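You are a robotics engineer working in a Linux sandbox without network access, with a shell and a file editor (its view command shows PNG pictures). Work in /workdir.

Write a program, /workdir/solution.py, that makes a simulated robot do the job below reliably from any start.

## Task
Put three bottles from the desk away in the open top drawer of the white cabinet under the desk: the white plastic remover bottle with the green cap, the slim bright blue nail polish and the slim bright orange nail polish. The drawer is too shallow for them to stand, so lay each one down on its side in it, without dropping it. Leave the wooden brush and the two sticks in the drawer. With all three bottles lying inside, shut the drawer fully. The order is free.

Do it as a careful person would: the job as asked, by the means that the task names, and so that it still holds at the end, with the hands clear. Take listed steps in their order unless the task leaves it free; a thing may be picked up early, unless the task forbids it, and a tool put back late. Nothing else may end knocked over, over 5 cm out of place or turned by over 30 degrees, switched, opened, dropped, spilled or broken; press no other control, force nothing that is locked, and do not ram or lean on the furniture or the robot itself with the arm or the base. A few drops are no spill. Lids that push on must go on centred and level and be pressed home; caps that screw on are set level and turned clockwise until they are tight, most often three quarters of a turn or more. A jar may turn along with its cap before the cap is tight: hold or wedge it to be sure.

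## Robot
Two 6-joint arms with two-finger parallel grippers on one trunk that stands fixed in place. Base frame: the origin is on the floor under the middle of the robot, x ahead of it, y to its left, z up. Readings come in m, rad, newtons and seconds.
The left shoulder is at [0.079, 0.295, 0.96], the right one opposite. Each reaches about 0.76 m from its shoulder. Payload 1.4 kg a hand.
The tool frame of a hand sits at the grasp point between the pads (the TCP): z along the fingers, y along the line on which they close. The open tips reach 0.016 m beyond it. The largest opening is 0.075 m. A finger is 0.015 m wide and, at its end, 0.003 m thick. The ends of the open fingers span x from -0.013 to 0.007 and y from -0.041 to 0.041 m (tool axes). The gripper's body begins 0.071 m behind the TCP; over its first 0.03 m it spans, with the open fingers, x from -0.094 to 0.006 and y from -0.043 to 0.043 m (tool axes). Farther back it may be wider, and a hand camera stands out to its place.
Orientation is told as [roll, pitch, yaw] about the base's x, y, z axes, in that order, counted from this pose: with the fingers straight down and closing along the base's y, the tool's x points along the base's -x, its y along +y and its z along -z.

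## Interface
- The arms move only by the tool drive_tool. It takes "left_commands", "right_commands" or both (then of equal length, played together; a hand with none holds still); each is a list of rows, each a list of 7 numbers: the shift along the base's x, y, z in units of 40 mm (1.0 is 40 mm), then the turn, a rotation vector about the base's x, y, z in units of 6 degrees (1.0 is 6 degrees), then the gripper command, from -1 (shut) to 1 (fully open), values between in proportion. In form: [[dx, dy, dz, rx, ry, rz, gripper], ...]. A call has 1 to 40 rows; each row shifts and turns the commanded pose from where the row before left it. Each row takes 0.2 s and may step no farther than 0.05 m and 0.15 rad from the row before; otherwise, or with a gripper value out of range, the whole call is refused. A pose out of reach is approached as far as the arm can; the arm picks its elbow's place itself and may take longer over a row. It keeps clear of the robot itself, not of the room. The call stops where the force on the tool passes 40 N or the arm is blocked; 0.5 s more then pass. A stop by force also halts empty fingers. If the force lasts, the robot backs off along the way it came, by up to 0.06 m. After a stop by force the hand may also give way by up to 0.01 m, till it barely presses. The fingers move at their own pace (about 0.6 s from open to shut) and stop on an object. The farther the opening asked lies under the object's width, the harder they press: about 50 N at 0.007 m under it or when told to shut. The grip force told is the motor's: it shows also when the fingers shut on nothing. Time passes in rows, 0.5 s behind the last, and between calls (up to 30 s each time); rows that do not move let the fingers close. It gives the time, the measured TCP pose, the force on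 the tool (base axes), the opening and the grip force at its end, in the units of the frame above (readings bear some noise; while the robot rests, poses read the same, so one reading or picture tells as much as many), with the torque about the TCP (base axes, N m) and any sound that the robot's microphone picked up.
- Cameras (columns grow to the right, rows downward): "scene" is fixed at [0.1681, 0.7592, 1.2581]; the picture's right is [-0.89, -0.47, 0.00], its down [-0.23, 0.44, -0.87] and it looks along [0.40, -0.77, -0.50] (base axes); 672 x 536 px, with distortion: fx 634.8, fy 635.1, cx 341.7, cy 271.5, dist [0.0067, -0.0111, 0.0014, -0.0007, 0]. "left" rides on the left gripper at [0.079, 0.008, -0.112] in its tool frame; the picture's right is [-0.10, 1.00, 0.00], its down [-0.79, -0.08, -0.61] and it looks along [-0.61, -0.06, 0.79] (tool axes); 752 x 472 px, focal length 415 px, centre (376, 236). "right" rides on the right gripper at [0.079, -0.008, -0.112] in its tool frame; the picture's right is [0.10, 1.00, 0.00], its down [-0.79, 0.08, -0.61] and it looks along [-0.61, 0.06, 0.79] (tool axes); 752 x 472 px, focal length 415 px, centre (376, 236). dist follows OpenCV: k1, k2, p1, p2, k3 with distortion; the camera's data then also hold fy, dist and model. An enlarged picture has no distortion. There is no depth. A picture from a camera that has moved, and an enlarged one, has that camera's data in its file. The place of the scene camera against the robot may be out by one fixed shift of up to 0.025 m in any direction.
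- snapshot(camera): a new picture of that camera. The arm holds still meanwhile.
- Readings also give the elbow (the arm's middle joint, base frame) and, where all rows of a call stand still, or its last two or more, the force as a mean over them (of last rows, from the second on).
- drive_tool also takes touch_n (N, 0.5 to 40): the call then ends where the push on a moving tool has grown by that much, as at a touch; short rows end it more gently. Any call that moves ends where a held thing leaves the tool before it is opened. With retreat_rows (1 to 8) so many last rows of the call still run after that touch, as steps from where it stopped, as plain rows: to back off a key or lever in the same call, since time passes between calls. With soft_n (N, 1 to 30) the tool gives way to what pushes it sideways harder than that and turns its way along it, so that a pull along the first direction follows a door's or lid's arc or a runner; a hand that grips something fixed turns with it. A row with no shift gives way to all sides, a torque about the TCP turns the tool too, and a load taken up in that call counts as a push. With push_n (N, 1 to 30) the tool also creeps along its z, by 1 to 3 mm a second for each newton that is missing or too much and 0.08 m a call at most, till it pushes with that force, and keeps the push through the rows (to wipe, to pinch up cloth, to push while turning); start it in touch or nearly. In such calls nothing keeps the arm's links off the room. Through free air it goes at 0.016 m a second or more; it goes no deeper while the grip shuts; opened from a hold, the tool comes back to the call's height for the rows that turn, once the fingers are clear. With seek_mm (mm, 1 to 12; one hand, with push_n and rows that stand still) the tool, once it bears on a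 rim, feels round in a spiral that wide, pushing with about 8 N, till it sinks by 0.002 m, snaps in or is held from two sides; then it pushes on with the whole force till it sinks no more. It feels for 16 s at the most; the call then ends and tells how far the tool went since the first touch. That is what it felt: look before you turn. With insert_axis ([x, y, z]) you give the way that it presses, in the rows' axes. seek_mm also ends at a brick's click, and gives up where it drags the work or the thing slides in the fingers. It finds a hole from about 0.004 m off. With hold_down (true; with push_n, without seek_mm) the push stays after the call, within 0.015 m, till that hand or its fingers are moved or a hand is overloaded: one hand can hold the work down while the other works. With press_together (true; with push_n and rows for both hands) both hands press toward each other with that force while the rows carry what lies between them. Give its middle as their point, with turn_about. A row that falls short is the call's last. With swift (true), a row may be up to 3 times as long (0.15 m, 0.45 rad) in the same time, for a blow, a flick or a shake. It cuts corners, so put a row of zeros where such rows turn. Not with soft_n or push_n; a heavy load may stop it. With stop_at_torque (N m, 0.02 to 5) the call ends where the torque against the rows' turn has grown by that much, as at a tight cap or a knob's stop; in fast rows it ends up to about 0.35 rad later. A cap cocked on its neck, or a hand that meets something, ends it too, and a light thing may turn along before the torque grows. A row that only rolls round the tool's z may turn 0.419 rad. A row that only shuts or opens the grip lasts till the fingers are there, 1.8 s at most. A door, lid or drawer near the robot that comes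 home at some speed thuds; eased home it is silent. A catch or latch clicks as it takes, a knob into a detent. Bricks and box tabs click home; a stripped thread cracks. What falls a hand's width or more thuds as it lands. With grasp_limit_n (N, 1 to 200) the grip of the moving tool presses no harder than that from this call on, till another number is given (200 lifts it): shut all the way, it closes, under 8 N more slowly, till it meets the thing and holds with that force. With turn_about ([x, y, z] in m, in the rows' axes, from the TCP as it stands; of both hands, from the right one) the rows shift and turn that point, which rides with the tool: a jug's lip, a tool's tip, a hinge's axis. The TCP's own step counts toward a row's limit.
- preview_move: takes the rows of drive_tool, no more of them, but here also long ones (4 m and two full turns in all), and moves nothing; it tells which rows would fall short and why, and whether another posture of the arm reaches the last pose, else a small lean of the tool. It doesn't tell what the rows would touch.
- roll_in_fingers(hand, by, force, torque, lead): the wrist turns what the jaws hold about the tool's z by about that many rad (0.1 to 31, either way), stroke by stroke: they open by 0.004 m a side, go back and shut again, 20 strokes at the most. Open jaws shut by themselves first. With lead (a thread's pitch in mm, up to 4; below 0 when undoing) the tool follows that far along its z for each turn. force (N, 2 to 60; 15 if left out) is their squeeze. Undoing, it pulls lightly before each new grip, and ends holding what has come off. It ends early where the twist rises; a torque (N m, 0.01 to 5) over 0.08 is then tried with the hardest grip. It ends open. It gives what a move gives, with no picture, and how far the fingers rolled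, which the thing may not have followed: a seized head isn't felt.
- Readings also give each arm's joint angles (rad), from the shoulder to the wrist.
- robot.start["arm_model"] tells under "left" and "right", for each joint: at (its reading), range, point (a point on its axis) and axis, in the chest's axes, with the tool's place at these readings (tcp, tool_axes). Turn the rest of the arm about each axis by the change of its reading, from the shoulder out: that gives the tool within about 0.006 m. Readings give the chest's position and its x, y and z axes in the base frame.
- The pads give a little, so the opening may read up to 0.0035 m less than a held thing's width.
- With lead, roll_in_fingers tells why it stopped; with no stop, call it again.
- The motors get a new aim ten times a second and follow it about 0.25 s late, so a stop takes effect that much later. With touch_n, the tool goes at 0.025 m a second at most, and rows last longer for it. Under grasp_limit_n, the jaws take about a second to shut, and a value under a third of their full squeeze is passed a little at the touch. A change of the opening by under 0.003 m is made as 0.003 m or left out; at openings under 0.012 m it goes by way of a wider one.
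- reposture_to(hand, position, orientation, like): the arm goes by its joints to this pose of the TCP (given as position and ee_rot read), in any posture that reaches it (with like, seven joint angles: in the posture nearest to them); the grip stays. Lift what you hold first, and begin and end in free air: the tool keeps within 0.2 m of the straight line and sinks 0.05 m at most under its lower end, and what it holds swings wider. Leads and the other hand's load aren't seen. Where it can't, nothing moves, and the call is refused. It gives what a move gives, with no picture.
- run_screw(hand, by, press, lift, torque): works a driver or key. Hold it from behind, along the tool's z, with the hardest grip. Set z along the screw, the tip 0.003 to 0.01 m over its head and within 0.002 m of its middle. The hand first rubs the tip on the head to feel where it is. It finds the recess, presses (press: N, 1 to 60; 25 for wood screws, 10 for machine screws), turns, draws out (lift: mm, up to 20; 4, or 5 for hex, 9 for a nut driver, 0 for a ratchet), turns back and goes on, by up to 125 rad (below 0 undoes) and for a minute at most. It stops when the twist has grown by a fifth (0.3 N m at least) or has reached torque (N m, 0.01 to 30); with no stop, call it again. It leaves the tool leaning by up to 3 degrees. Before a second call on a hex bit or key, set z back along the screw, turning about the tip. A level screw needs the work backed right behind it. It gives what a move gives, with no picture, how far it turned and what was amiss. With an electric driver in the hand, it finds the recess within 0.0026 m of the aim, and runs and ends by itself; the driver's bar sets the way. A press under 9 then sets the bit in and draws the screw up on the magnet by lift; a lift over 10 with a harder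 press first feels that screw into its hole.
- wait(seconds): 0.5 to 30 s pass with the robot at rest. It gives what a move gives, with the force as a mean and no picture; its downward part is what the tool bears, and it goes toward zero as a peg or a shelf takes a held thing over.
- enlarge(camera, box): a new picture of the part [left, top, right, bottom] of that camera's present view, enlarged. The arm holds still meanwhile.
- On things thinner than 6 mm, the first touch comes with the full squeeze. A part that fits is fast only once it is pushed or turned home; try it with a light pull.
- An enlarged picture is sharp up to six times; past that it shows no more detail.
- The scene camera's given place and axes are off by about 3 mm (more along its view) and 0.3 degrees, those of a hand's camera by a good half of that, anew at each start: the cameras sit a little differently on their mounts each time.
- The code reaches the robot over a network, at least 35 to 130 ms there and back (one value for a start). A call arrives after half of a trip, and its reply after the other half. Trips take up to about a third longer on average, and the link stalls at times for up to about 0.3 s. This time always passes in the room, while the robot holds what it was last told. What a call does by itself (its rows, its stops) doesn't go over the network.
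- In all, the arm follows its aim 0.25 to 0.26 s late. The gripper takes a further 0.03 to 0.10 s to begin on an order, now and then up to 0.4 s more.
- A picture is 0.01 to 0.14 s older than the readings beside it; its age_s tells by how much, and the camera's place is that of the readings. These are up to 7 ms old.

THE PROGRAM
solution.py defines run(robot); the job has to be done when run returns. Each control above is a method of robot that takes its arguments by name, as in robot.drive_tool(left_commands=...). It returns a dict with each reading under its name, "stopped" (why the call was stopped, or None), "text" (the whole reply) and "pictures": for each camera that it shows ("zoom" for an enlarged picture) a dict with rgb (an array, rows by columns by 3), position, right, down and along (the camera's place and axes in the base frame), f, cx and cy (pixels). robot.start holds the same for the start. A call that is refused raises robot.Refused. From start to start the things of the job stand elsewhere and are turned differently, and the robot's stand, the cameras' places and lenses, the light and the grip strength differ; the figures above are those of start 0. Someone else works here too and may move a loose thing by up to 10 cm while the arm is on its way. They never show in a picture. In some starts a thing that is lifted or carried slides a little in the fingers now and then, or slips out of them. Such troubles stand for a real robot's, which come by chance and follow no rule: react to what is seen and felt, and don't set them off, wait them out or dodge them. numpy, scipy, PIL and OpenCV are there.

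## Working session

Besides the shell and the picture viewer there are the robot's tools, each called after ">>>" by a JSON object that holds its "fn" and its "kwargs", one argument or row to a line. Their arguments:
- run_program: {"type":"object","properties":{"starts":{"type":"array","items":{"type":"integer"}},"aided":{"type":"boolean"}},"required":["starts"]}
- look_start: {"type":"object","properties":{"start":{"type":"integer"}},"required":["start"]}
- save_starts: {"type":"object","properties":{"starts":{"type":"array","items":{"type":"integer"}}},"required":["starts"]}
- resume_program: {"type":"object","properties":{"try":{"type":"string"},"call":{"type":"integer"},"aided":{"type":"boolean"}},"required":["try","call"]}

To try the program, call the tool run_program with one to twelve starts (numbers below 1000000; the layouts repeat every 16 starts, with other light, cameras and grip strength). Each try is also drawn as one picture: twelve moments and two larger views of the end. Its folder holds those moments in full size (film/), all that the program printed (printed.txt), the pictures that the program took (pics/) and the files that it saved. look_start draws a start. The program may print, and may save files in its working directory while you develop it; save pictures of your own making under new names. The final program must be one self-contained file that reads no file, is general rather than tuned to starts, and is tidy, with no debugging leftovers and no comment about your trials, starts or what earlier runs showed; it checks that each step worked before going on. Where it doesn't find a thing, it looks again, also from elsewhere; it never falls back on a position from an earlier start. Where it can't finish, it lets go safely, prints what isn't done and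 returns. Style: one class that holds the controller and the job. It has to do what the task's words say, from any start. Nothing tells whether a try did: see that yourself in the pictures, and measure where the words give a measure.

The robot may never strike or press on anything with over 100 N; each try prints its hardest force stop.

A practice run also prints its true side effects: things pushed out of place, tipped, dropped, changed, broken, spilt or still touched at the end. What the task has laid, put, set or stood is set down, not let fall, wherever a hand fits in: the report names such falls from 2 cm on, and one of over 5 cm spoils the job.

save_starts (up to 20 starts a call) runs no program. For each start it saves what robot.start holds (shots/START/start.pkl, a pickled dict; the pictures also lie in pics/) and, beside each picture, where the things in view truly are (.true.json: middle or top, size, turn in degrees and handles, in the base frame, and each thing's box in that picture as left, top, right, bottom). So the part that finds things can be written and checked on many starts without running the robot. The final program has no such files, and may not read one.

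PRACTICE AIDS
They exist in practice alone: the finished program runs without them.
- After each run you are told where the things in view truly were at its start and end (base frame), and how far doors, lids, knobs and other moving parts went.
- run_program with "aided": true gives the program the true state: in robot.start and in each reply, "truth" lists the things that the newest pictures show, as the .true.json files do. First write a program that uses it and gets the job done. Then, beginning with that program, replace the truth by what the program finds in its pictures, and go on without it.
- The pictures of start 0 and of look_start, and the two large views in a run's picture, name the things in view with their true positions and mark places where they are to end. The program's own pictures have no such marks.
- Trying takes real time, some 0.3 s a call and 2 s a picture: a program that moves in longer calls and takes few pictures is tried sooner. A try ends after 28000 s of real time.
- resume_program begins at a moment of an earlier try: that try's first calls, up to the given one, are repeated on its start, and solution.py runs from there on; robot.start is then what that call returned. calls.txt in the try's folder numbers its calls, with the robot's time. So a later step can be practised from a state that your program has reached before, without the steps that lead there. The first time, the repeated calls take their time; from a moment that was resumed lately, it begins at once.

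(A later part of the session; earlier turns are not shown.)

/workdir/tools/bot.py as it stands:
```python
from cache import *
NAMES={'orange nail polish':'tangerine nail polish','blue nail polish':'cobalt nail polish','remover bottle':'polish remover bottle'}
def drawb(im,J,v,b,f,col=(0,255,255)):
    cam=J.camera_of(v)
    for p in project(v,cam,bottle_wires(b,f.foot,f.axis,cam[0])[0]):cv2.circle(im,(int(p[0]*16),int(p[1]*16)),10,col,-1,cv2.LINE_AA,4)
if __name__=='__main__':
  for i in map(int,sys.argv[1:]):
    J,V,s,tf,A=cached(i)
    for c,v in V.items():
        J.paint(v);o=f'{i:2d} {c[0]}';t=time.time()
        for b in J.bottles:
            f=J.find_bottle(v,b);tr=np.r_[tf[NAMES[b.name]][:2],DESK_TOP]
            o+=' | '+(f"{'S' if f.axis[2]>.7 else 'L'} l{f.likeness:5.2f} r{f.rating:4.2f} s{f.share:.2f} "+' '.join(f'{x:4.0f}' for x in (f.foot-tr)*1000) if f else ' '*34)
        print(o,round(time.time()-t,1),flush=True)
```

```bash
cd /workdir; cat src/e_plan.py src/f_move.py
```

```text
    # Planning.

    def grasp_solids(self, hand, bottle):
        """What is in the way of a grasp; fingertips may come near to what a bottle lies on."""
        solids = self.room_solids(hand, without=bottle, floor=FLOOR - 0.016)
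        if bottle.axis[2] < 0.7 and bottle.foot[2] > DESK_TOP:
            solids[0].centre[2] -= 0.012
        return solids

    def grasps(self, hand, bottle):
        """Clear ways to take hold of a bottle by its body, each with its cost."""
        standing = bottle.axis[2] > 0.7
        slants = np.arange(45, 96, 5) if standing else np.r_[70:111:10, 250:291:10]
        spins = np.arange(-70, 71, 10) if standing else np.arange(-45, 46, 7.5)
        holds = bottle.holds if standing else bottle.middle + np.array([-0.15, 0, 0.15]) * bottle.middle
        openings = [bottle.opening, 2 * bottle.radius + 0.02]
        slant, spin, hold, depth = (a.ravel() for a in np.meshgrid(
            np.radians(slants), np.radians(spins), holds, bottle.depths))
        heading = self.heading_to(hand, bottle.foot)
        inward = about(Z, heading) @ X if standing else -Z
        inward = unit(inward - bottle.axis * (inward @ bottle.axis))
        inward = rotated(about(bottle.axis, spin), inward)
        sine, cosine = np.sin(slant)[:, None], np.cos(slant)[:, None]
        z = np.abs(sine) * inward - cosine * bottle.axis
        x = -np.sign(sine) * cosine * inward - sine * bottle.axis
        axes = np.stack([x, np.cross(z, x), z], axis=-1)
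        place = bottle.foot + hold[:, None] * bottle.axis - depth[:, None] * inward
        back = -0.075 * z if standing else 0.03 * Z - 0.05 * z
        way_in = self.line(hand, place, axes, back)
        lift = self.line(hand, place, axes, 0.025 * Z - 0.01 * z, 2)
        room = np.minimum(joint_room(way_in).min(axis=-1), joint_room(lift).min(axis=-1))
        solids, found = self.grasp_solids(hand, bottle), []
        reachable = np.flatnonzero(room > 0)
        for opening in openings:
            clear = gap(self.arm_balls(hand, way_in[reachable], opening), solids).min(axis=-1)
            for i, margin in zip(reachable, clear):
                if margin > 0.004:
                    cost = (8 * shortfall(margin, 0.022) + shortfall(room[i], 0.3)
                            + 0.4 * spin[i] ** 2 + 12 * abs(hold[i] - bottle.middle)
                            + 40 * (depth[i] - bottle.depths[0]) + 25 * (openings[0] - opening))
                    found.append(SimpleNamespace(
                        hand=hand, bottle=bottle, place=place[i], axes=axes[i], back=back[i],
                        opening=opening, cost=cost, margin=margin,
                        slant=slant[i],
                        foot=(bottle.foot - place[i]) @ axes[i], axis=bottle.axis @ axes[i]))
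        return sorted(found, key=lambda grasp: grasp.cost)

    def judge_beds(self, grasp, choices, solids, reserved):
        """Cost of laying the held bottle down at each (x, y, heading, tilt, lean)."""
        bottle, hand = grasp.bottle, grasp.hand
        x, y, heading, tilt, lean = choices.T
        down = unit(Z - grasp.axis * grasp.axis[2])
        held = np.stack([grasp.axis, np.cross(-down, grasp.axis), -down])
        axes = about(Z, heading) @ about(-Y, tilt) @ about(X, lean) @ held
        axis = rotated(axes, grasp.axis)
        load = bottle_balls(bottle, grasp.foot, grasp.axis)
        opening = 2 * bottle.radius + 0.012
        gripper = hand_balls(hand, opening)
        tips = gripper[:, 2] > -0.012
        under = [(part[:, 3] - axes[:, 2] @ part[:, :3].T).max(axis=1)
                 for part in (load, gripper[tips], gripper[~tips])]
        place = np.c_[x, y, 0 * x] - rotated(axes, grasp.foot + grasp.axis * bottle.length / 2)
        place[:, 2] = FLOOR + np.maximum(under[0], under[1])
        foot = place + rotated(axes, grasp.foot)
        fall = foot[:, 2] + bottle.middle * axis[:, 2] - FLOOR - bottle.radius
        heel = place[:, 2] - under[2] - FLOOR
        rise = 0.075 * Z - 0.025 * axes[:, :, 2] * [2, 2, 1]
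        way_out = self.line(hand, place, axes, rise, 4)
        pressed = self.joints_for(hand, place - 0.012 * Z, axes)
        room = np.minimum(joint_room(way_out).min(axis=-1), joint_room(pressed))
        cost = (shortfall(room, 0.3) + 90 * fall + 2 * tilt ** 2 + 2 * lean ** 2
                + 3 * shortfall(heel, 0.015))
        cost[(room < 0) | (heel < 0.004) | (fall > 0.016)] = np.inf
        margin = np.zeros(len(cost))
        live = np.flatnonzero(np.isfinite(cost))
        lying = np.concatenate([place[live, None] + load[:, :3] @ transposed(axes[live]),
                                np.broadcast_to(load[:, 3:], (len(live), len(load), 1))], axis=-1)
        margin[live] = gap(lying, solids + reserved)
        for steps in (slice(0, 1), slice(1, None)):
            live = live[margin[live] > 0.002]
            balls = self.arm_balls(hand, way_out[live, steps], opening, load)
            margin[live] = np.minimum(margin[live], gap(balls, solids).min(axis=-1))
        cost = np.where(margin > 0.002, cost + 10 * shortfall(margin, 0.022), np.inf)
        return SimpleNamespace(cost=cost, margin=margin, fall=fall, place=place, axes=axes,
                               rise=rise, foot=foot, axis=axis)

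    def bed_for(self, grasp, reserved, near=None):
        """The best place and pose in the drawer for a bottle that is held like this, or None."""
        solids = self.room_solids(grasp.hand, without=grasp.bottle, floor=FLOOR - 0.04)
        side = INNER_HALF - grasp.bottle.radius
        low = np.array([INNER_FRONT - self.out + grasp.bottle.radius, -side, -7, 0, -0.5])
        high = np.array([-0.03, side, 7, 0.35, 0.5])
        spread = np.array([0.015, 0.02, 0.2, 0.1, 0.12])
        choices = self.random.uniform(low, high, (5000, 5))
        if near is not None:
            choices[:300] = near + self.random.normal(size=(300, 5)) * spread / 3
        for scale in (1, 0.5, 0.3, 0.15):
            choices = np.clip(choices, low, high)
            cost = self.judge_beds(grasp, choices, solids, reserved).cost
            if near is not None:
                cost += np.minimum(0.1 * (((choices - near) / spread) ** 2).sum(axis=1), 1.5)
            best = choices[np.argsort(cost)[:min(12, np.isfinite(cost).sum())]]
            if not len(best):
                return None
            noise = self.random.normal(size=(30, len(best), 5)) * spread
            choices = np.vstack([best, *(best + scale * noise)])
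        judged = self.judge_beds(grasp, best[:1], solids, reserved)
        return SimpleNamespace(choice=best[0], **{k: v[0] for k, v in vars(judged).items()})

    def plan_for(self, bottle, reserved=()):
        """The cheapest pair of a grasp and a bed for this bottle, or None."""
        best, reserved = None, list(reserved)
        for hand in SIDE:
            change = 0.3 * (hand != self.hand)
            slants = {}
            for grasp in self.grasps(hand, bottle):
                slants.setdefault(grasp.slant, grasp)
            for grasp in sorted(slants.values(), key=lambda g: g.cost + abs(np.cos(g.slant)))[:5]:
                if best and grasp.cost + change + 0.4 > best.cost:
                    continue
                bed = self.bed_for(grasp, reserved)
                if bed and (best is None or grasp.cost + bed.cost + change < best.cost):
                    best = SimpleNamespace(grasp=grasp, bed=bed, reserved=reserved,
                                           cost=grasp.cost + bed.cost + change)
        return best

    # Moving.

    def send(self, hand, path, **options):
        """Command these joint angles, one set a row. Gives whether all of them were played."""
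        for first in range(0, len(path), 40):
            place, axes = chain(hand, np.vstack([self.aim[hand], path[first:first + 40]]))[-1]
            turns = Rotation.from_matrix(axes[1:] @ transposed(axes[:-1])).as_rotvec(degrees=True)
            grip = np.full(len(turns), np.clip(2 * self.opening[hand] / WIDE_OPEN - 1, -1, 1))
            rows = np.c_[np.diff(place, axis=0) / 0.04, turns / 6, grip]
            self.reading = self.robot.drive_tool(**{hand + "_commands": rows.tolist()}, **options)
            if self.reading["stopped"] or "out of reach" in self.reading["text"]:
                self.aim[hand] = self.joints(hand)
                return False
            self.aim[hand] = path[first:first + 40][-1]
        return True

    def play(self, hand, path, speed):
        """Go through joint angles at about that speed of the tool, starting and ending gently."""
        path = np.vstack([self.aim[hand], path])
        path = spaced(path, 0.01)
        place, axes = chain(hand, path)[-1]
        turns = Rotation.from_matrix(axes[1:] @ transposed(axes[:-1])).magnitude()
        steps = np.maximum(np.linalg.norm(np.diff(place, axis=0), axis=1), 0.27 * turns)
        way = np.r_[0, np.cumsum(steps + 1e-9)]
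        pace = np.minimum(np.arange(1, 4 + way[-1] / (0.2 * speed)), 3)
        pace = np.minimum(pace, pace[::-1])
        stations = np.cumsum(pace) / pace.sum() * way[-1]
        return self.send(hand, np.stack([np.interp(stations, way, q) for q in path.T], axis=1))

    def set_fingers(self, hand, opening, **options):
        self.opening[hand] = opening
        self.send(hand, np.tile(self.aim[hand], (2, 1)), **options)

    def check_motion(self, done):
        """Raise a setback if the held bottle has gone or something has stopped the arm."""
        grasp = self.grip
        if grasp and self.reading[grasp.hand + "_opening"] < grasp.bottle.cap[0][1]:
            self.grip = grasp.bottle.foot = None
            raise Setback(f"the {grasp.bottle.name} slipped out of the fingers")
        if not done and self.reading["stopped"]:
            raise Setback(f"the arm was stopped: {self.reading['stopped']}")

    def settle(self, hand, q, tolerance):
        """The joints are soft and stick, so aim beyond what is missing till the tool is there."""
        place, axes = self.tool(hand, q)
        for _ in range(5):
            now, now_axes = self.tool(hand)
            twist = Rotation.from_matrix(axes @ now_axes.T).magnitude()
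            if max(np.linalg.norm(place - now), 0.1 * twist) < tolerance:
                return
            self.check_motion(self.play(hand, self.aim[hand] + 0.9 * (q - self.joints(hand)), 0.1))

    def slide(self, hand, place, axes, speed=0.05, tolerance=0.002):
        """Go straight to a pose nearby."""
        start, start_axes = self.tool(hand)
        share = np.linspace(0, 1, 8)[:, None]
        twist = Rotation.from_matrix(axes @ start_axes.T).as_rotvec()
        path = self.joints_for(hand, start + share * (place - start), turn(share * twist) @ start_axes)
        if joint_room(path[-1]) < -0.06:
            raise Setback("the place is out of reach")
        self.check_motion(self.play(hand, path + self.aim[hand] - self.joints(hand), speed))
        self.settle(hand, path[-1], tolerance)

    def route(self, hand, goal):
        """A curve in the joints to the goal that keeps clear of everything."""
        start, grasp = self.joints(hand), self.grip
        load = grasp and bottle_balls(grasp.bottle, grasp.foot, grasp.axis)
        opening = max(self.reading[hand + "_opening"], self.opening[hand])
        solids = self.room_solids(hand, without=grasp and grasp.bottle)
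        s = (1 - np.cos(np.linspace(0, np.pi, 24)))[:, None] / 2
        shapes = 4 * s * (1 - s) * np.c_[1 + 0 * s, 4 * s - 2]

        def judge(bends):
            q = start + s * (goal - start) + shapes @ bends
            balls = self.arm_balls(hand, q, opening, load)
            clear = gap(balls, solids)
            strides = np.linalg.norm(np.gradient(balls[..., ::9, :3], axis=1), axis=-1).max(axis=-1)
            toll = 1 + 12 * shortfall(clear, 0.055) + 20 * shortfall(joint_room(q) + 0.1, 0.12)
            if grasp:
                x, y, _ = self.tool(hand, q)[0].transpose(2, 0, 1)
                aside = np.maximum(np.abs(y) - INNER_HALF, INNER_FRONT - self.out - x)
                toll += 10 * np.clip(np.minimum(aside, DESK_EDGE - x) + 0.02, 0, 0.1)
            least = min(0.015, clear[0, [0, -1]].min() - 0.003)
            return (strides * toll).sum(axis=1) + 100 * np.maximum(least - clear.min(axis=1), 0), q, clear

        best = np.zeros((1, 2, 6))
        for width in (0.35, 0.25, 0.15, 0.1, 0.06, 0.04):
            noise = self.random.normal(size=(48, 2, 6)) * [[1], [0.5]] * self.random.random((48, 1, 1))
            bends = np.vstack([best, np.resize(best, noise.shape) + width * noise])
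            cost, paths, clear = judge(bends)
            best = bends[np.argsort(cost)[:4]]
        path, clear = paths[cost.argmin()], clear[cost.argmin()]
        self.last_route = clear
        if clear.min() < min(0.008, clear[[0, -1]].min() - 0.004):
            raise Setback("there is no clear way for the arm")
        return path

    def travel(self, hand, goal, tolerance=0.004):
        path = self.route(hand, goal)
        path += np.linspace(1, 0, len(path))[:, None] ** 4 * (self.aim[hand] - path[0])
        self.check_motion(self.play(hand, path, 0.1 if self.grip else 0.13))
        self.settle(hand, goal, tolerance)

    def use(self, hand):
        """Make room for this hand by parking the other."""
        if hand != self.hand:
            self.travel(OTHER[hand], self.parked(OTHER[hand]), 0.03)
            self.hand = hand

    def look_at(self, hand, target, distance, pitch, aside=0.0):
        """Take a picture of a point with the hand's camera, the fingers clear of the view."""
        offset, lens = self.mounts[hand]
        sight = lens @ unit(np.array([0, -0.33, 1]))
        swing, tilt, scale = (a.ravel() for a in np.meshgrid(
            np.linspace(-0.6, 0.6, 9), np.linspace(-0.3, 0.3, 5), (0.85, 1, 1.15)))
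        axes = tool_axes(self.heading_to(hand, target) / 2 + aside + swing, pitch + tilt)
        place = target - rotated(axes, offset + distance * scale[:, None] * sight)
        q = self.joints_for(hand, place, axes)
        clear = gap(self.arm_balls(hand, q, WIDE_OPEN), self.room_solids(hand))
        cost = (swing ** 2 + 3 * tilt ** 2 + 2 * np.abs(scale - 1) + 5 * shortfall(clear, 0.06)
                + shortfall(joint_room(q), 0.25))
        cost[(clear < 0.025) | (joint_room(q) < 0)] = np.inf
        if not np.isfinite(cost.min()):
            return None
        self.opening[hand] = WIDE_OPEN
        self.travel(hand, q[cost.argmin()], 0.03)
        return self.look(hand)
```

```bash
cd /workdir; cat src/g_job.py; cat tools/dev.py; cat tools/show.py; cat tools/log.sh
```

```text
    # The steps of the job.

    def stowed(self, bottle):
        """Whether the bottle was last seen lying on its side inside the drawer."""
        if bottle.foot is None:
            return False
        x, y, z = (bottle.foot + np.outer([0, bottle.length], bottle.axis)).T
        return (abs(bottle.axis[2]) < 0.3 and z.max() < FLOOR + bottle.radius + 0.02
                and np.abs(y).max() < INNER_HALF + 0.005 and x.min() > INNER_FRONT - self.out - 0.005)

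    def get_bearings(self):
        pictures = self.robot.start["pictures"]
        for _ in range(3):
            views = {camera: self.view_of(camera, picture) for camera, picture in pictures.items()}
            if self.find_furniture(views):
                break
            for hand in SIDE:
                place, axes = self.read_pose(hand)
                self.play(hand, solve_joints(hand, place + [-0.03, 0.04 * SIDE[hand], 0.02], axes), 0.1)
            pictures = {camera: self.robot.snapshot(camera=camera)["pictures"][camera]
                        for camera in pictures}
        else:
            raise Setback("the desk and the open drawer were not found")
        for camera in (*SIDE, "scene"):
            self.paint(views[camera])
            self.update_bottles(views[camera])
            if camera in SIDE:
                self.update_contents(views[camera])

    def survey(self, hand):
        """Look into the drawer and over the desk, and search on for any bottle not seen."""
        self.use(hand)
        middle = np.array([-self.out / 2 - 0.01, 0, FLOOR])
        places = [(middle, 0.5, 0, 0)]
        places += [(np.array([0.06, y, DESK_TOP + 0.03]), 0.36, 0.45, aside)
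                   for y, aside in ((0, 0), (0.15, 0.4), (-0.15, -0.4), (0, 0.7), (0, -0.7))]
        places += [(middle + [0.12, y, 0], 0.4, 0.35, 0) for y in (0.08, -0.08)]
        missing = {bottle.name for bottle in self.bottles}
        for i, place in enumerate(places):
            view = self.look_at(hand, *place)
            views = [view] if view else []
            if i < 2:
                views.insert(0, self.look("scene"))
            for view in views:
                missing -= {bottle.name for bottle in self.update_bottles(view)}
                if view.camera == hand:
                    self.update_contents(view)
            if not missing:
                return
        for bottle in self.bottles:
            if bottle.name in missing:
                bottle.foot = None

    def next_plan(self):
        """Plan for the bottle nearest to the robot, and keep a bed free for the largest one."""
        waiting = sorted((b for b in self.bottles if b.foot is not None and not self.stowed(b)),
                         key=lambda bottle: bottle.foot[0])
        largest = max(waiting, key=lambda bottle: bottle.length, default=None)
        self.planning, best, reserved = True, None, []
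        if len(waiting) > 1 and largest.length > POLISH["length"]:
            everything = self.bottles
            self.bottles = [b for b in everything if self.stowed(b)]
            plan = self.plan_for(largest)
            self.bottles = everything
            if plan:
                bed, reach = plan.bed, plan.bed.axes[:, 1] * (largest.radius + 0.018)
                reserved = [rod(bed.foot, bed.foot + largest.length * bed.axis, largest.radius + 0.004),
                            rod(bed.place - reach, bed.place + reach, 0.015)]
        for bottle in waiting:
            kept = [] if bottle is largest else reserved
            plan = self.plan_for(bottle, kept) or (kept and self.plan_for(bottle))
            if plan and (best is None or plan.cost < best.cost):
                best = plan
            if best and best.cost < 4:
                break
        self.planning = False
        return best

    def take(self, grasp):
        """Close in on the bottle, looking twice on the way, then grip and lift it."""
        hand, bottle = grasp.hand, grasp.bottle
        self.opening[hand] = grasp.opening
        self.travel(hand, self.joints_for(hand, grasp.place + grasp.back, grasp.axes))
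        for share in (0.5, 0):
            foot, axis = bottle.foot, bottle.axis
            seen = self.update_bottles(self.look(hand))
            if not any(b is bottle for b in seen):
                raise Setback(f"the {bottle.name} is no longer where it was")
            if np.linalg.norm(bottle.foot - foot) > 0.02 or bottle.axis @ axis < 0.95:
                raise Setback(f"the {bottle.name} has been moved")
            if axis[2] < 0.7:
                grasp.axes = about(Z, np.cross(axis, bottle.axis)[2]) @ grasp.axes
            grasp.place = bottle.foot - grasp.axes @ grasp.foot
            way_in = self.line(hand, grasp.place, grasp.axes, grasp.back)
            if gap(self.arm_balls(hand, way_in, grasp.opening), self.grasp_solids(hand, bottle)).min() < 0:
                raise Setback(f"something is in the way of the {bottle.name}")
            if share == 0:
                self.slide(hand, grasp.place + 0.2 * grasp.back, grasp.axes)
            self.slide(hand, grasp.place + share * grasp.back, grasp.axes)
        self.set_fingers(hand, 0, grasp_limit_n=bottle.force)
        self.reading = self.robot.wait(seconds=0.5)
        if not 0.8 < self.reading[hand + "_opening"] / (2 * bottle.radius) < 1.12:
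            raise Setback(f"the fingers did not close on the {bottle.name}")
        place, axes = self.tool(hand)
        grasp.foot, grasp.axis = (bottle.foot - place) @ axes * [1, 0, 1], unit(bottle.axis @ axes * [1, 0, 1])
        grasp.place, grasp.axes, self.grip = place, axes, grasp
        self.slide(hand, place + 0.025 * Z - 0.01 * axes[:, 2], axes, tolerance=0.006)

    def set_down(self, place, axes, rise):
        """Lower the held bottle till it rests, ease it out of the fingers and rise."""
        hand, bottle = self.grip.hand, self.grip.bottle
        self.slide(hand, place + 0.4 * rise, axes, tolerance=0.003)
        self.slide(hand, place + 0.014 * Z, axes, tolerance=0.003)
        stalls = 0
        while stalls < 2:
            height = self.tool(hand)[0][2]
            if height < place[2] - 0.02:
                raise Setback("the bottle found nothing to rest on")
            lower = self.joints_for(hand, np.r_[place[:2], height - 0.006], axes)
            self.check_motion(self.play(hand, self.aim[hand] + lower - self.joints(hand), 0.05))
            stalls = stalls + 1 if height - self.tool(hand)[0][2] < 0.0025 else 0
        self.set_fingers(hand, 0, grasp_limit_n=3)
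        grasp, self.grip = self.grip, None
        self.set_fingers(hand, 2 * bottle.radius + 0.012)
        place, axes = self.tool(hand)
        bottle.foot, bottle.axis = place + axes @ grasp.foot, axes @ grasp.axis
        self.slide(hand, place + rise, axes, tolerance=0.01)

    def lay_down(self, plan):
        """Carry the held bottle over its bed, check bed and grip there, and set it down."""
        grasp, hand = self.grip, self.grip.hand
        bed = plan.bed
        for _ in range(4):
            self.travel(hand, self.joints_for(hand, bed.place + bed.rise, bed.axes), 0.006)
            view = self.look(hand)
            self.update_grip(view)
            grasp.bottle.foot = self.tool(hand)[0] + self.tool(hand)[1] @ grasp.foot
            grasp.bottle.axis = self.tool(hand)[1] @ grasp.axis
            self.update_bottles(view)
            self.update_contents(view)
            old, bed = bed, self.bed_for(grasp, plan.reserved, near=bed.choice)
            if bed is None:
                raise Setback(f"there is no room for the {grasp.bottle.name}")
            if np.linalg.norm(bed.place - old.place) < 0.025 and np.trace(bed.axes @ old.axes.T) > 2.9:
                self.set_down(bed.place, bed.axes, bed.rise)
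                return
        raise Setback(f"the {grasp.bottle.name} does not stay put in the fingers")

    def back_off(self):
        """After a setback, put back what is held, open the fingers and draw the hand away."""
        hand, grasp = self.hand, self.grip
        if grasp:
            self.travel(hand, self.joints_for(hand, grasp.place + 0.04 * Z, grasp.axes))
            self.set_down(grasp.place, grasp.axes, grasp.back)
            return
        if self.reading[hand + "_opening"] < 0.055:
            self.set_fingers(hand, min(self.reading[hand + "_opening"] + 0.02, WIDE_OPEN))
        place, axes = self.tool(hand)
        way = self.line(hand, place, axes, 0.02 * Z - 0.05 * axes[:, 2])
        clear = gap(self.arm_balls(hand, way, self.opening[hand]), self.room_solids(hand))
        if clear[0] < 0.03 and clear[-1] > clear[0] and joint_room(way).min() > 0:
            self.slide(hand, *self.tool(hand, way[-1]), tolerance=0.02)

    def stow_bottles(self):
        near = min(SIDE, key=lambda hand: np.linalg.norm(self.frames(hand, np.zeros(6))[0][0][:2]))
        self.survey(near)
        for _ in range(12):
            if all(map(self.stowed, self.bottles)):
                return
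            plan = self.next_plan()
            try:
                if plan is None:
                    self.survey(OTHER[self.hand])
                    continue
                if plan.grasp.hand != self.hand:
                    self.use(plan.grasp.hand)
                    self.look_at(self.hand, np.array([-self.out / 2, 0, FLOOR]), 0.45, 0)
                self.take(plan.grasp)
                self.lay_down(plan)
            except Setback as setback:
                print(f"Trying again: {setback}.")
                self.back_off()
            self.survey(self.hand)
        if not all(map(self.stowed, self.bottles)):
            raise Setback("not all bottles could be put away")

    def plan_push(self, hand):
        """Where to set the shut fingertips on the drawer's face, and how to turn the hand on the way."""
        start = max(self.out, 0.01)
        outs = np.r_[start + STAND_OFF, np.linspace(start, 0, 6), -0.02]
        solids = fixed_solids() + outer_solids() + self.robot_solids(hand)
        tips = np.flatnonzero(hand_balls(hand, 0)[:, 2] > -0.03)

        def joints_at(choice, out):
            share = np.clip(1 - out / start, 0, 1)[:, None]
            angles = choice[..., None, 1:4] * (1 - share) + choice[..., None, 4:] * share
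            axes = tool_axes(*np.moveaxis(angles, -1, 0))
            tip = np.stack(np.broadcast_arrays(-out, choice[..., :1], PUSH_HEIGHT), axis=-1)
            return self.joints_for(hand, tip - rotated(axes, FINGERTIP), axes)

        def judge(choices):
            q = joints_at(choices, outs)
            room = joint_room(q).min(axis=1)
            live = np.flatnonzero(room > 0)
            balls = self.arm_balls(hand, q[live, :-1], 0)
            on_drawer = balls + np.minimum(outs[:-1], start)[:, None, None] * [1, 0, 0, 0]
            clear = np.minimum(gap(np.delete(balls, tips, axis=2), solids),
                               gap(np.delete(on_drawer, tips, axis=2), drawer_solids(0))).min(axis=1)
            ahead = (on_drawer[:, :, tips, 0] * (on_drawer[:, :, tips, 2] < PANEL_TOP + 0.01)).max(axis=(1, 2))
            square = self.tool(hand, q[live])[1][..., 0, 2].mean(axis=1)
            cost = np.full(len(choices), np.inf)
            cost[live] = (8 * shortfall(clear, 0.025) + 3 * shortfall(room[live], 0.4) + 100 * ahead
                          + 4 * np.abs(choices[live, 0]) + 2 * shortfall(square, 0.9)
                          + 0.2 * ((choices[live, 1:4] - choices[live, 4:]) ** 2).sum(axis=1)
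                          + 100 * (clear < 0.006))
            return cost

        low, high = np.array([[-0.17, -1.3, -0.2, -1.8, -1, 0.4, -1.8], [0.17, 1.3, 1.2, 1.8, 1, 1.4, 1.8]])
        choices = self.random.uniform(low, high, (4000, 7))
        for scale in (0.15, 0.1, 0.07, 0.04, 0.02, 0.01, 0):
            cost = judge(choices)
            best = choices[np.argsort(cost)[:12]]
            noise = self.random.normal(size=(25, 12, 7)) * (high - low) * scale
            choices = np.clip(np.vstack([best, *(best + noise)]), low, high)
        return SimpleNamespace(hand=hand, cost=cost.min(), choice=best[0], start=outs[0],
                               joints_at=lambda out: joints_at(best[0], np.atleast_1d(out)))

    def push_drawer(self):
        """Push the drawer slowly by its face till it goes no farther."""
        self.planning = True
        push = min((self.plan_push(hand) for hand in SIDE), key=lambda push: push.cost)
        self.planning = False
        if push.cost > 100:
            raise Setback("no hand can reach to shut the drawer")
        hand, aimed = push.hand, self.out + STAND_OFF
        if hand != self.hand:
            self.use(hand)
            self.look_at(hand, np.array([-self.out / 2, 0, FLOOR]), 0.45, 0)
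        self.set_fingers(hand, 0, grasp_limit_n=20)
        self.travel(hand, push.joints_at(aimed)[0])
        self.look(hand)
        self.settle(hand, push.joints_at(aimed)[0], 0.003)

        def tip_out():
            place, axes = self.tool(hand)
            return -(place + axes @ FINGERTIP)[0]

        reached, idle = tip_out(), 0
        lead = self.aim[hand] - push.joints_at(aimed)[0]
        while idle < (0.02 if reached < 0.01 else 0.06):
            stride = np.clip(reached / 3, 0.012, 0.06)
            path = push.joints_at(np.linspace(aimed, aimed - stride, 5)[1:])
            done = self.play(hand, path + lead, 0.05)
            before, reached, aimed = reached, tip_out(), aimed - stride
            idle = idle + stride if before - reached < 0.2 * stride else 0
            if not done or self.reading[hand + "_ft_force"][0] < -32:
                break
            lead += 0.3 * (push.joints_at(reached)[0] - self.joints(hand))
        self.state[3] = min(self.out, max(reached, 0))
        self.spread[3, 3] += 0.005 ** 2
        way_back = push.joints_at(np.linspace(reached, min(reached + 0.08, push.start), 5))
        self.check_motion(self.play(hand, way_back, 0.06))

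    def shut_drawer(self):
        for _ in range(3):
            self.push_drawer()
            view = self.look_at(self.hand, np.array([-self.out, 0, PANEL_TOP]), 0.3, 0.3)
            if view and view.merit and self.out < 0.003:
                return
        raise Setback("the drawer does not shut fully")

    def run(self):
        try:
            self.get_bearings()
            self.stow_bottles()
            self.shut_drawer()
            self.travel(self.hand, self.parked(self.hand), 0.03)
        except Setback as setback:
            print(f"Not done: {setback}.")


def run(robot):
    BottleJob(robot).run()


# ---- development harness ----
import pickle, time, traceback
np.set_printoptions(precision=1, suppress=True, linewidth=220)
_LOG = open("log.txt", "a")
_T0 = time.time()
_NAMES = {'orange nail polish': 'tangerine nail polish', 'blue nail polish': 'cobalt nail polish', 'remover bottle': 'polish remover bottle'}
_REC = []
def say(*a):
    print(*a, file=_LOG, flush=True)
class Spy:
    def __init__(s, robot):
        s.r = robot; s.start = robot.start; s.Refused = robot.Refused; s.n = 0; s.pics = 0; s.truth = {}; s.job = None
    def __getattr__(s, name):
        def call(**kw):
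            r = getattr(s.r, name)(**kw); s.n += 1
            if name in ('snapshot', 'enlarge'): s.pics += 1; s.last = r
            if r.get('truth'):
                t = r['truth']
                s.truth = t
            if name == 'drive_tool':
                h = 'left' if 'left_commands' in kw else 'right'; J = s.job
                old = J.reading; J.reading = r; p, R = J.tool(h); q = J.joints(h); J.reading = old
                rows = np.array(kw[h + '_commands'])
                odd = {k: v for k, v in r.items() if k not in ('text', 'pictures', 'truth', 'clock') and not k.startswith(('left_', 'right_', 'chest')) and 'joints allow' not in k and v}
                say(f"   #{s.n} t{r['clock']:.0f} {h[0]} n{len(rows)} d", rows[:, :3].sum(0) * 40, 'at', p * 1000, 'F', r[h + '_ft_force'], f"op {r[h + '_opening'] * 1000:.1f} g{r[h + '_gripper_force']}", {k: v for k, v in kw.items() if 'commands' not in k} or '', odd or '')
            return r
        return call
def _wrap(name, after=None, before=None):
    f = getattr(BottleJob, name)
    def g(self, *a, **k):
        if before: before(self, *a, **k)
        t = time.time(); r = f(self, *a, **k)
        if after: after(self, r, time.time() - t, *a, **k)
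        return r
    setattr(BottleJob, name, g)
def _fit(f):
    return 'none' if not f else f"{'S' if f.axis[2] > .7 else 'L'} l{f.likeness:.2f} r{f.rating:.2f} s{f.share:.2f} {f.foot * 1000} {np.round(f.axis * 100).astype(int)}"
def _plan(p):
    if not p: return 'NONE'
    g, b = p.grasp, p.bed
    return f"{g.bottle.name} {g.hand} cost {p.cost:.2f} slant {np.degrees(g.slant):.0f} foot {g.foot * 1000} op {g.opening:.3f} gm {g.margin * 1000:.0f} | " + _bed(b)
def _bed(b):
    return 'NO BED' if not b else f"bed {b.choice[:2] * 1000} hd {(np.degrees(b.choice[2]) + 180) % 360 - 180:.0f} tilt {np.degrees(b.choice[3]):.0f} lean {np.degrees(b.choice[4]):.0f} m {b.margin * 1000:.0f} fall {b.fall * 1000:.0f} place {b.place * 1000}"
def _looked(J, v, dt, cam):
    f = J.last_fit; R = J.robot
    say(f"  LOOK {cam} pic{R.pics} ({dt:.1f}s) merit {v.merit:.0f}", f and f"hits {f.hits:.0f} share {f.share:.2f} prior {f.hits - f.merit:.1f}", 'out', round(J.out * 1000, 1), 'tool moved', (J.tool(cam)[0] - J._before) * 1000 if cam in SIDE else '')
    _REC.append(dict(n=R.pics, cam=cam, pic={k: x for k, x in R.last['pictures'][cam].items() if k != 'rgb'}, state=J.state.copy(), spread=J.spread.copy(), slack=v.slack, reading={k: x for k, x in J.reading.items() if k not in ('pictures', 'truth')}, truth=R.last.get('truth'), whites=dict(J.whites), mounts=J.mounts, prior=J._prior,
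                     bottles=[(b.foot, b.axis) for b in J.bottles], grip=J.grip and (J.grip.bottle.name, J.grip.foot, J.grip.axis), contents=[vars(c) for c in J.contents]))
def _prelook(J, cam):
    J._before = J.tool(cam)[0] if cam in SIDE else 0; J._prior = (J.state.copy(), J.spread.copy())
_wrap('look', _looked, _prelook)
_wrap('find_bottle', lambda J, r, dt, v, b: (r or J.last_fits) and say('     ', b.name[:4], 'OK ' + _fit(r) if r else 'no ' + _fit(max(J.last_fits, key=lambda f: f.rating))))
_wrap('update_grip', lambda J, r, dt, v: say('      grip', _fit(J.last_fits[0]), 'now', J.grip.foot * 1000, np.round(J.grip.axis * 100)), lambda J, v: say('      grip was', J.grip.foot * 1000, np.round(J.grip.axis * 100)))
_wrap('update_contents', lambda J, r, dt, v: say('      contents', ' '.join(f"{c.centre[:2] * 1000}{c.half * 2000}" for c in J.contents)))
_wrap('next_plan', lambda J, r, dt: say(f'PLAN ({dt:.0f}s)', _plan(r)))
_wrap('bed_for', lambda J, r, dt, g, res, near=None: near is not None and say('  REBED', _bed(r)))
_wrap('route', lambda J, r, dt, h, goal: say(f'  route {h} ({dt:.1f}s) to', J.tool(h, goal)[0] * 1000, 'q', np.round(np.degrees(goal)), 'clear', np.round(J.last_route[[0, 3, 6, 9, 12, 15, 18, 21, 23]] * 1000), 'min', round(J.last_route.min() * 1000)))
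_wrap('plan_push', lambda J, r, dt, h: say(f'PUSH {h} ({dt:.1f}s) cost {r.cost:.2f} y {r.choice[0]:.3f}', np.degrees(r.choice[1:])))
_wrap('slide', None, lambda J, h, p, R, **k: say('  slide to', p * 1000))
for _n in ('survey', 'take', 'lay_down', 'set_down', 'back_off', 'push_drawer'):
    _wrap(_n, None, lambda J, *a, _n=_n, **k: say(f'{_n.upper()} real {time.time() - _T0:.0f}s'))
_JL = []
_wrap('send', lambda J, r, dt, h, path, **k: _JL.append((h, J._a0, path, J._q0, J.joints(h), bool(J.grip), r, J.robot.n)), lambda J, h, path, **k: (setattr(J, '_a0', J.aim[h].copy()), setattr(J, '_q0', J.joints(h))))
_print = print
def print(*a, **k):
    if 'file' not in k: say('PRINT', *a)
    _print(*a, **k)
def run(robot):
    spy = Spy(robot); J = spy.job = BottleJob(spy)
    try: J.run()
    except Exception: print(traceback.format_exc()[-900:])
    finally:
        pickle.dump(_REC, open('rec.pkl', 'wb')); pickle.dump(_JL, open('joints.pkl', 'wb')); say('END real', round(time.time() - _T0), 'state', J.state[:4] * 1000)
from bot import *
import glob
def replay(run):
    d=glob.glob(f'/workdir/runs/{run}*')[0];rec=pickle.load(open(d+'/rec.pkl','rb'));i=int(d.split('start')[-1].split('_')[0])
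    s=load(0)[0];files=sorted(f for f in glob.glob(d+'/pics/*.png') if not f.split('/')[-1].startswith('000'))
    def get(n,prior=False):
        r=next(r for r in rec if r['n']==n);J=BottleJob(SimpleNamespace(start=s));J.mounts=r['mounts'];J.reading=r['reading'];J.whites=r['whites']
        J.state,J.spread=r['prior'] if prior else (r['state'],r['spread'])
        f=files[n-1];assert r['cam'] in f.split('/')[-1] or 'zoom' in f,(f,r['cam'])
        p=dict(r['pic'],rgb=cv2.imread(f)[:,:,::-1].copy());v=J.view_of(r['cam'],p)
        if not prior:v.slack=r['slack']
        for b,(foot,axis) in zip(J.bottles,r['bottles']):b.foot,b.axis=foot,axis
        J.contents=[SimpleNamespace(**c) for c in r['contents']]
        if r['grip']:J.grip=SimpleNamespace(bottle=next(b for b in J.bottles if b.name==r['grip'][0]),foot=r['grip'][1],axis=r['grip'][2],hand=r['cam'])
        J.paint(v);return J,v,p,r
    return get,rec
if __name__=='__main__':
    get,rec=replay(sys.argv[1]);ims=[]
    for n in map(int,sys.argv[2:]):
        J,v,p,r=get(n);im=overlay(J,v,p['rgb'])
        if J.grip and v.camera in SIDE:
            g=J.grip;pl,ax=J.tool(g.hand,v.joints);drawb(im,J,v,g.bottle,SimpleNamespace(foot=pl+ax@g.foot,axis=ax@g.axis),(0,0,255))
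        for b in J.update_bottles(v):drawb(im,J,v,b,b)
        cv2.putText(im,str(n),(5,25),0,.8,(0,255,255),2);ims.append(im)
    tile(ims,min(len(ims),2 if len(ims)<=6 else 3),'/workdir/view/a.png',(752,472) if len(ims)<=6 else (564,354))
#!/bin/bash
sed -E "s/\{\"(left|right) joints allow[^]]*\]\}//; s/ +/ /g; s/\[ /[/g" /workdir/runs/$1*/log.txt | cut -c1-${2:-190}
```

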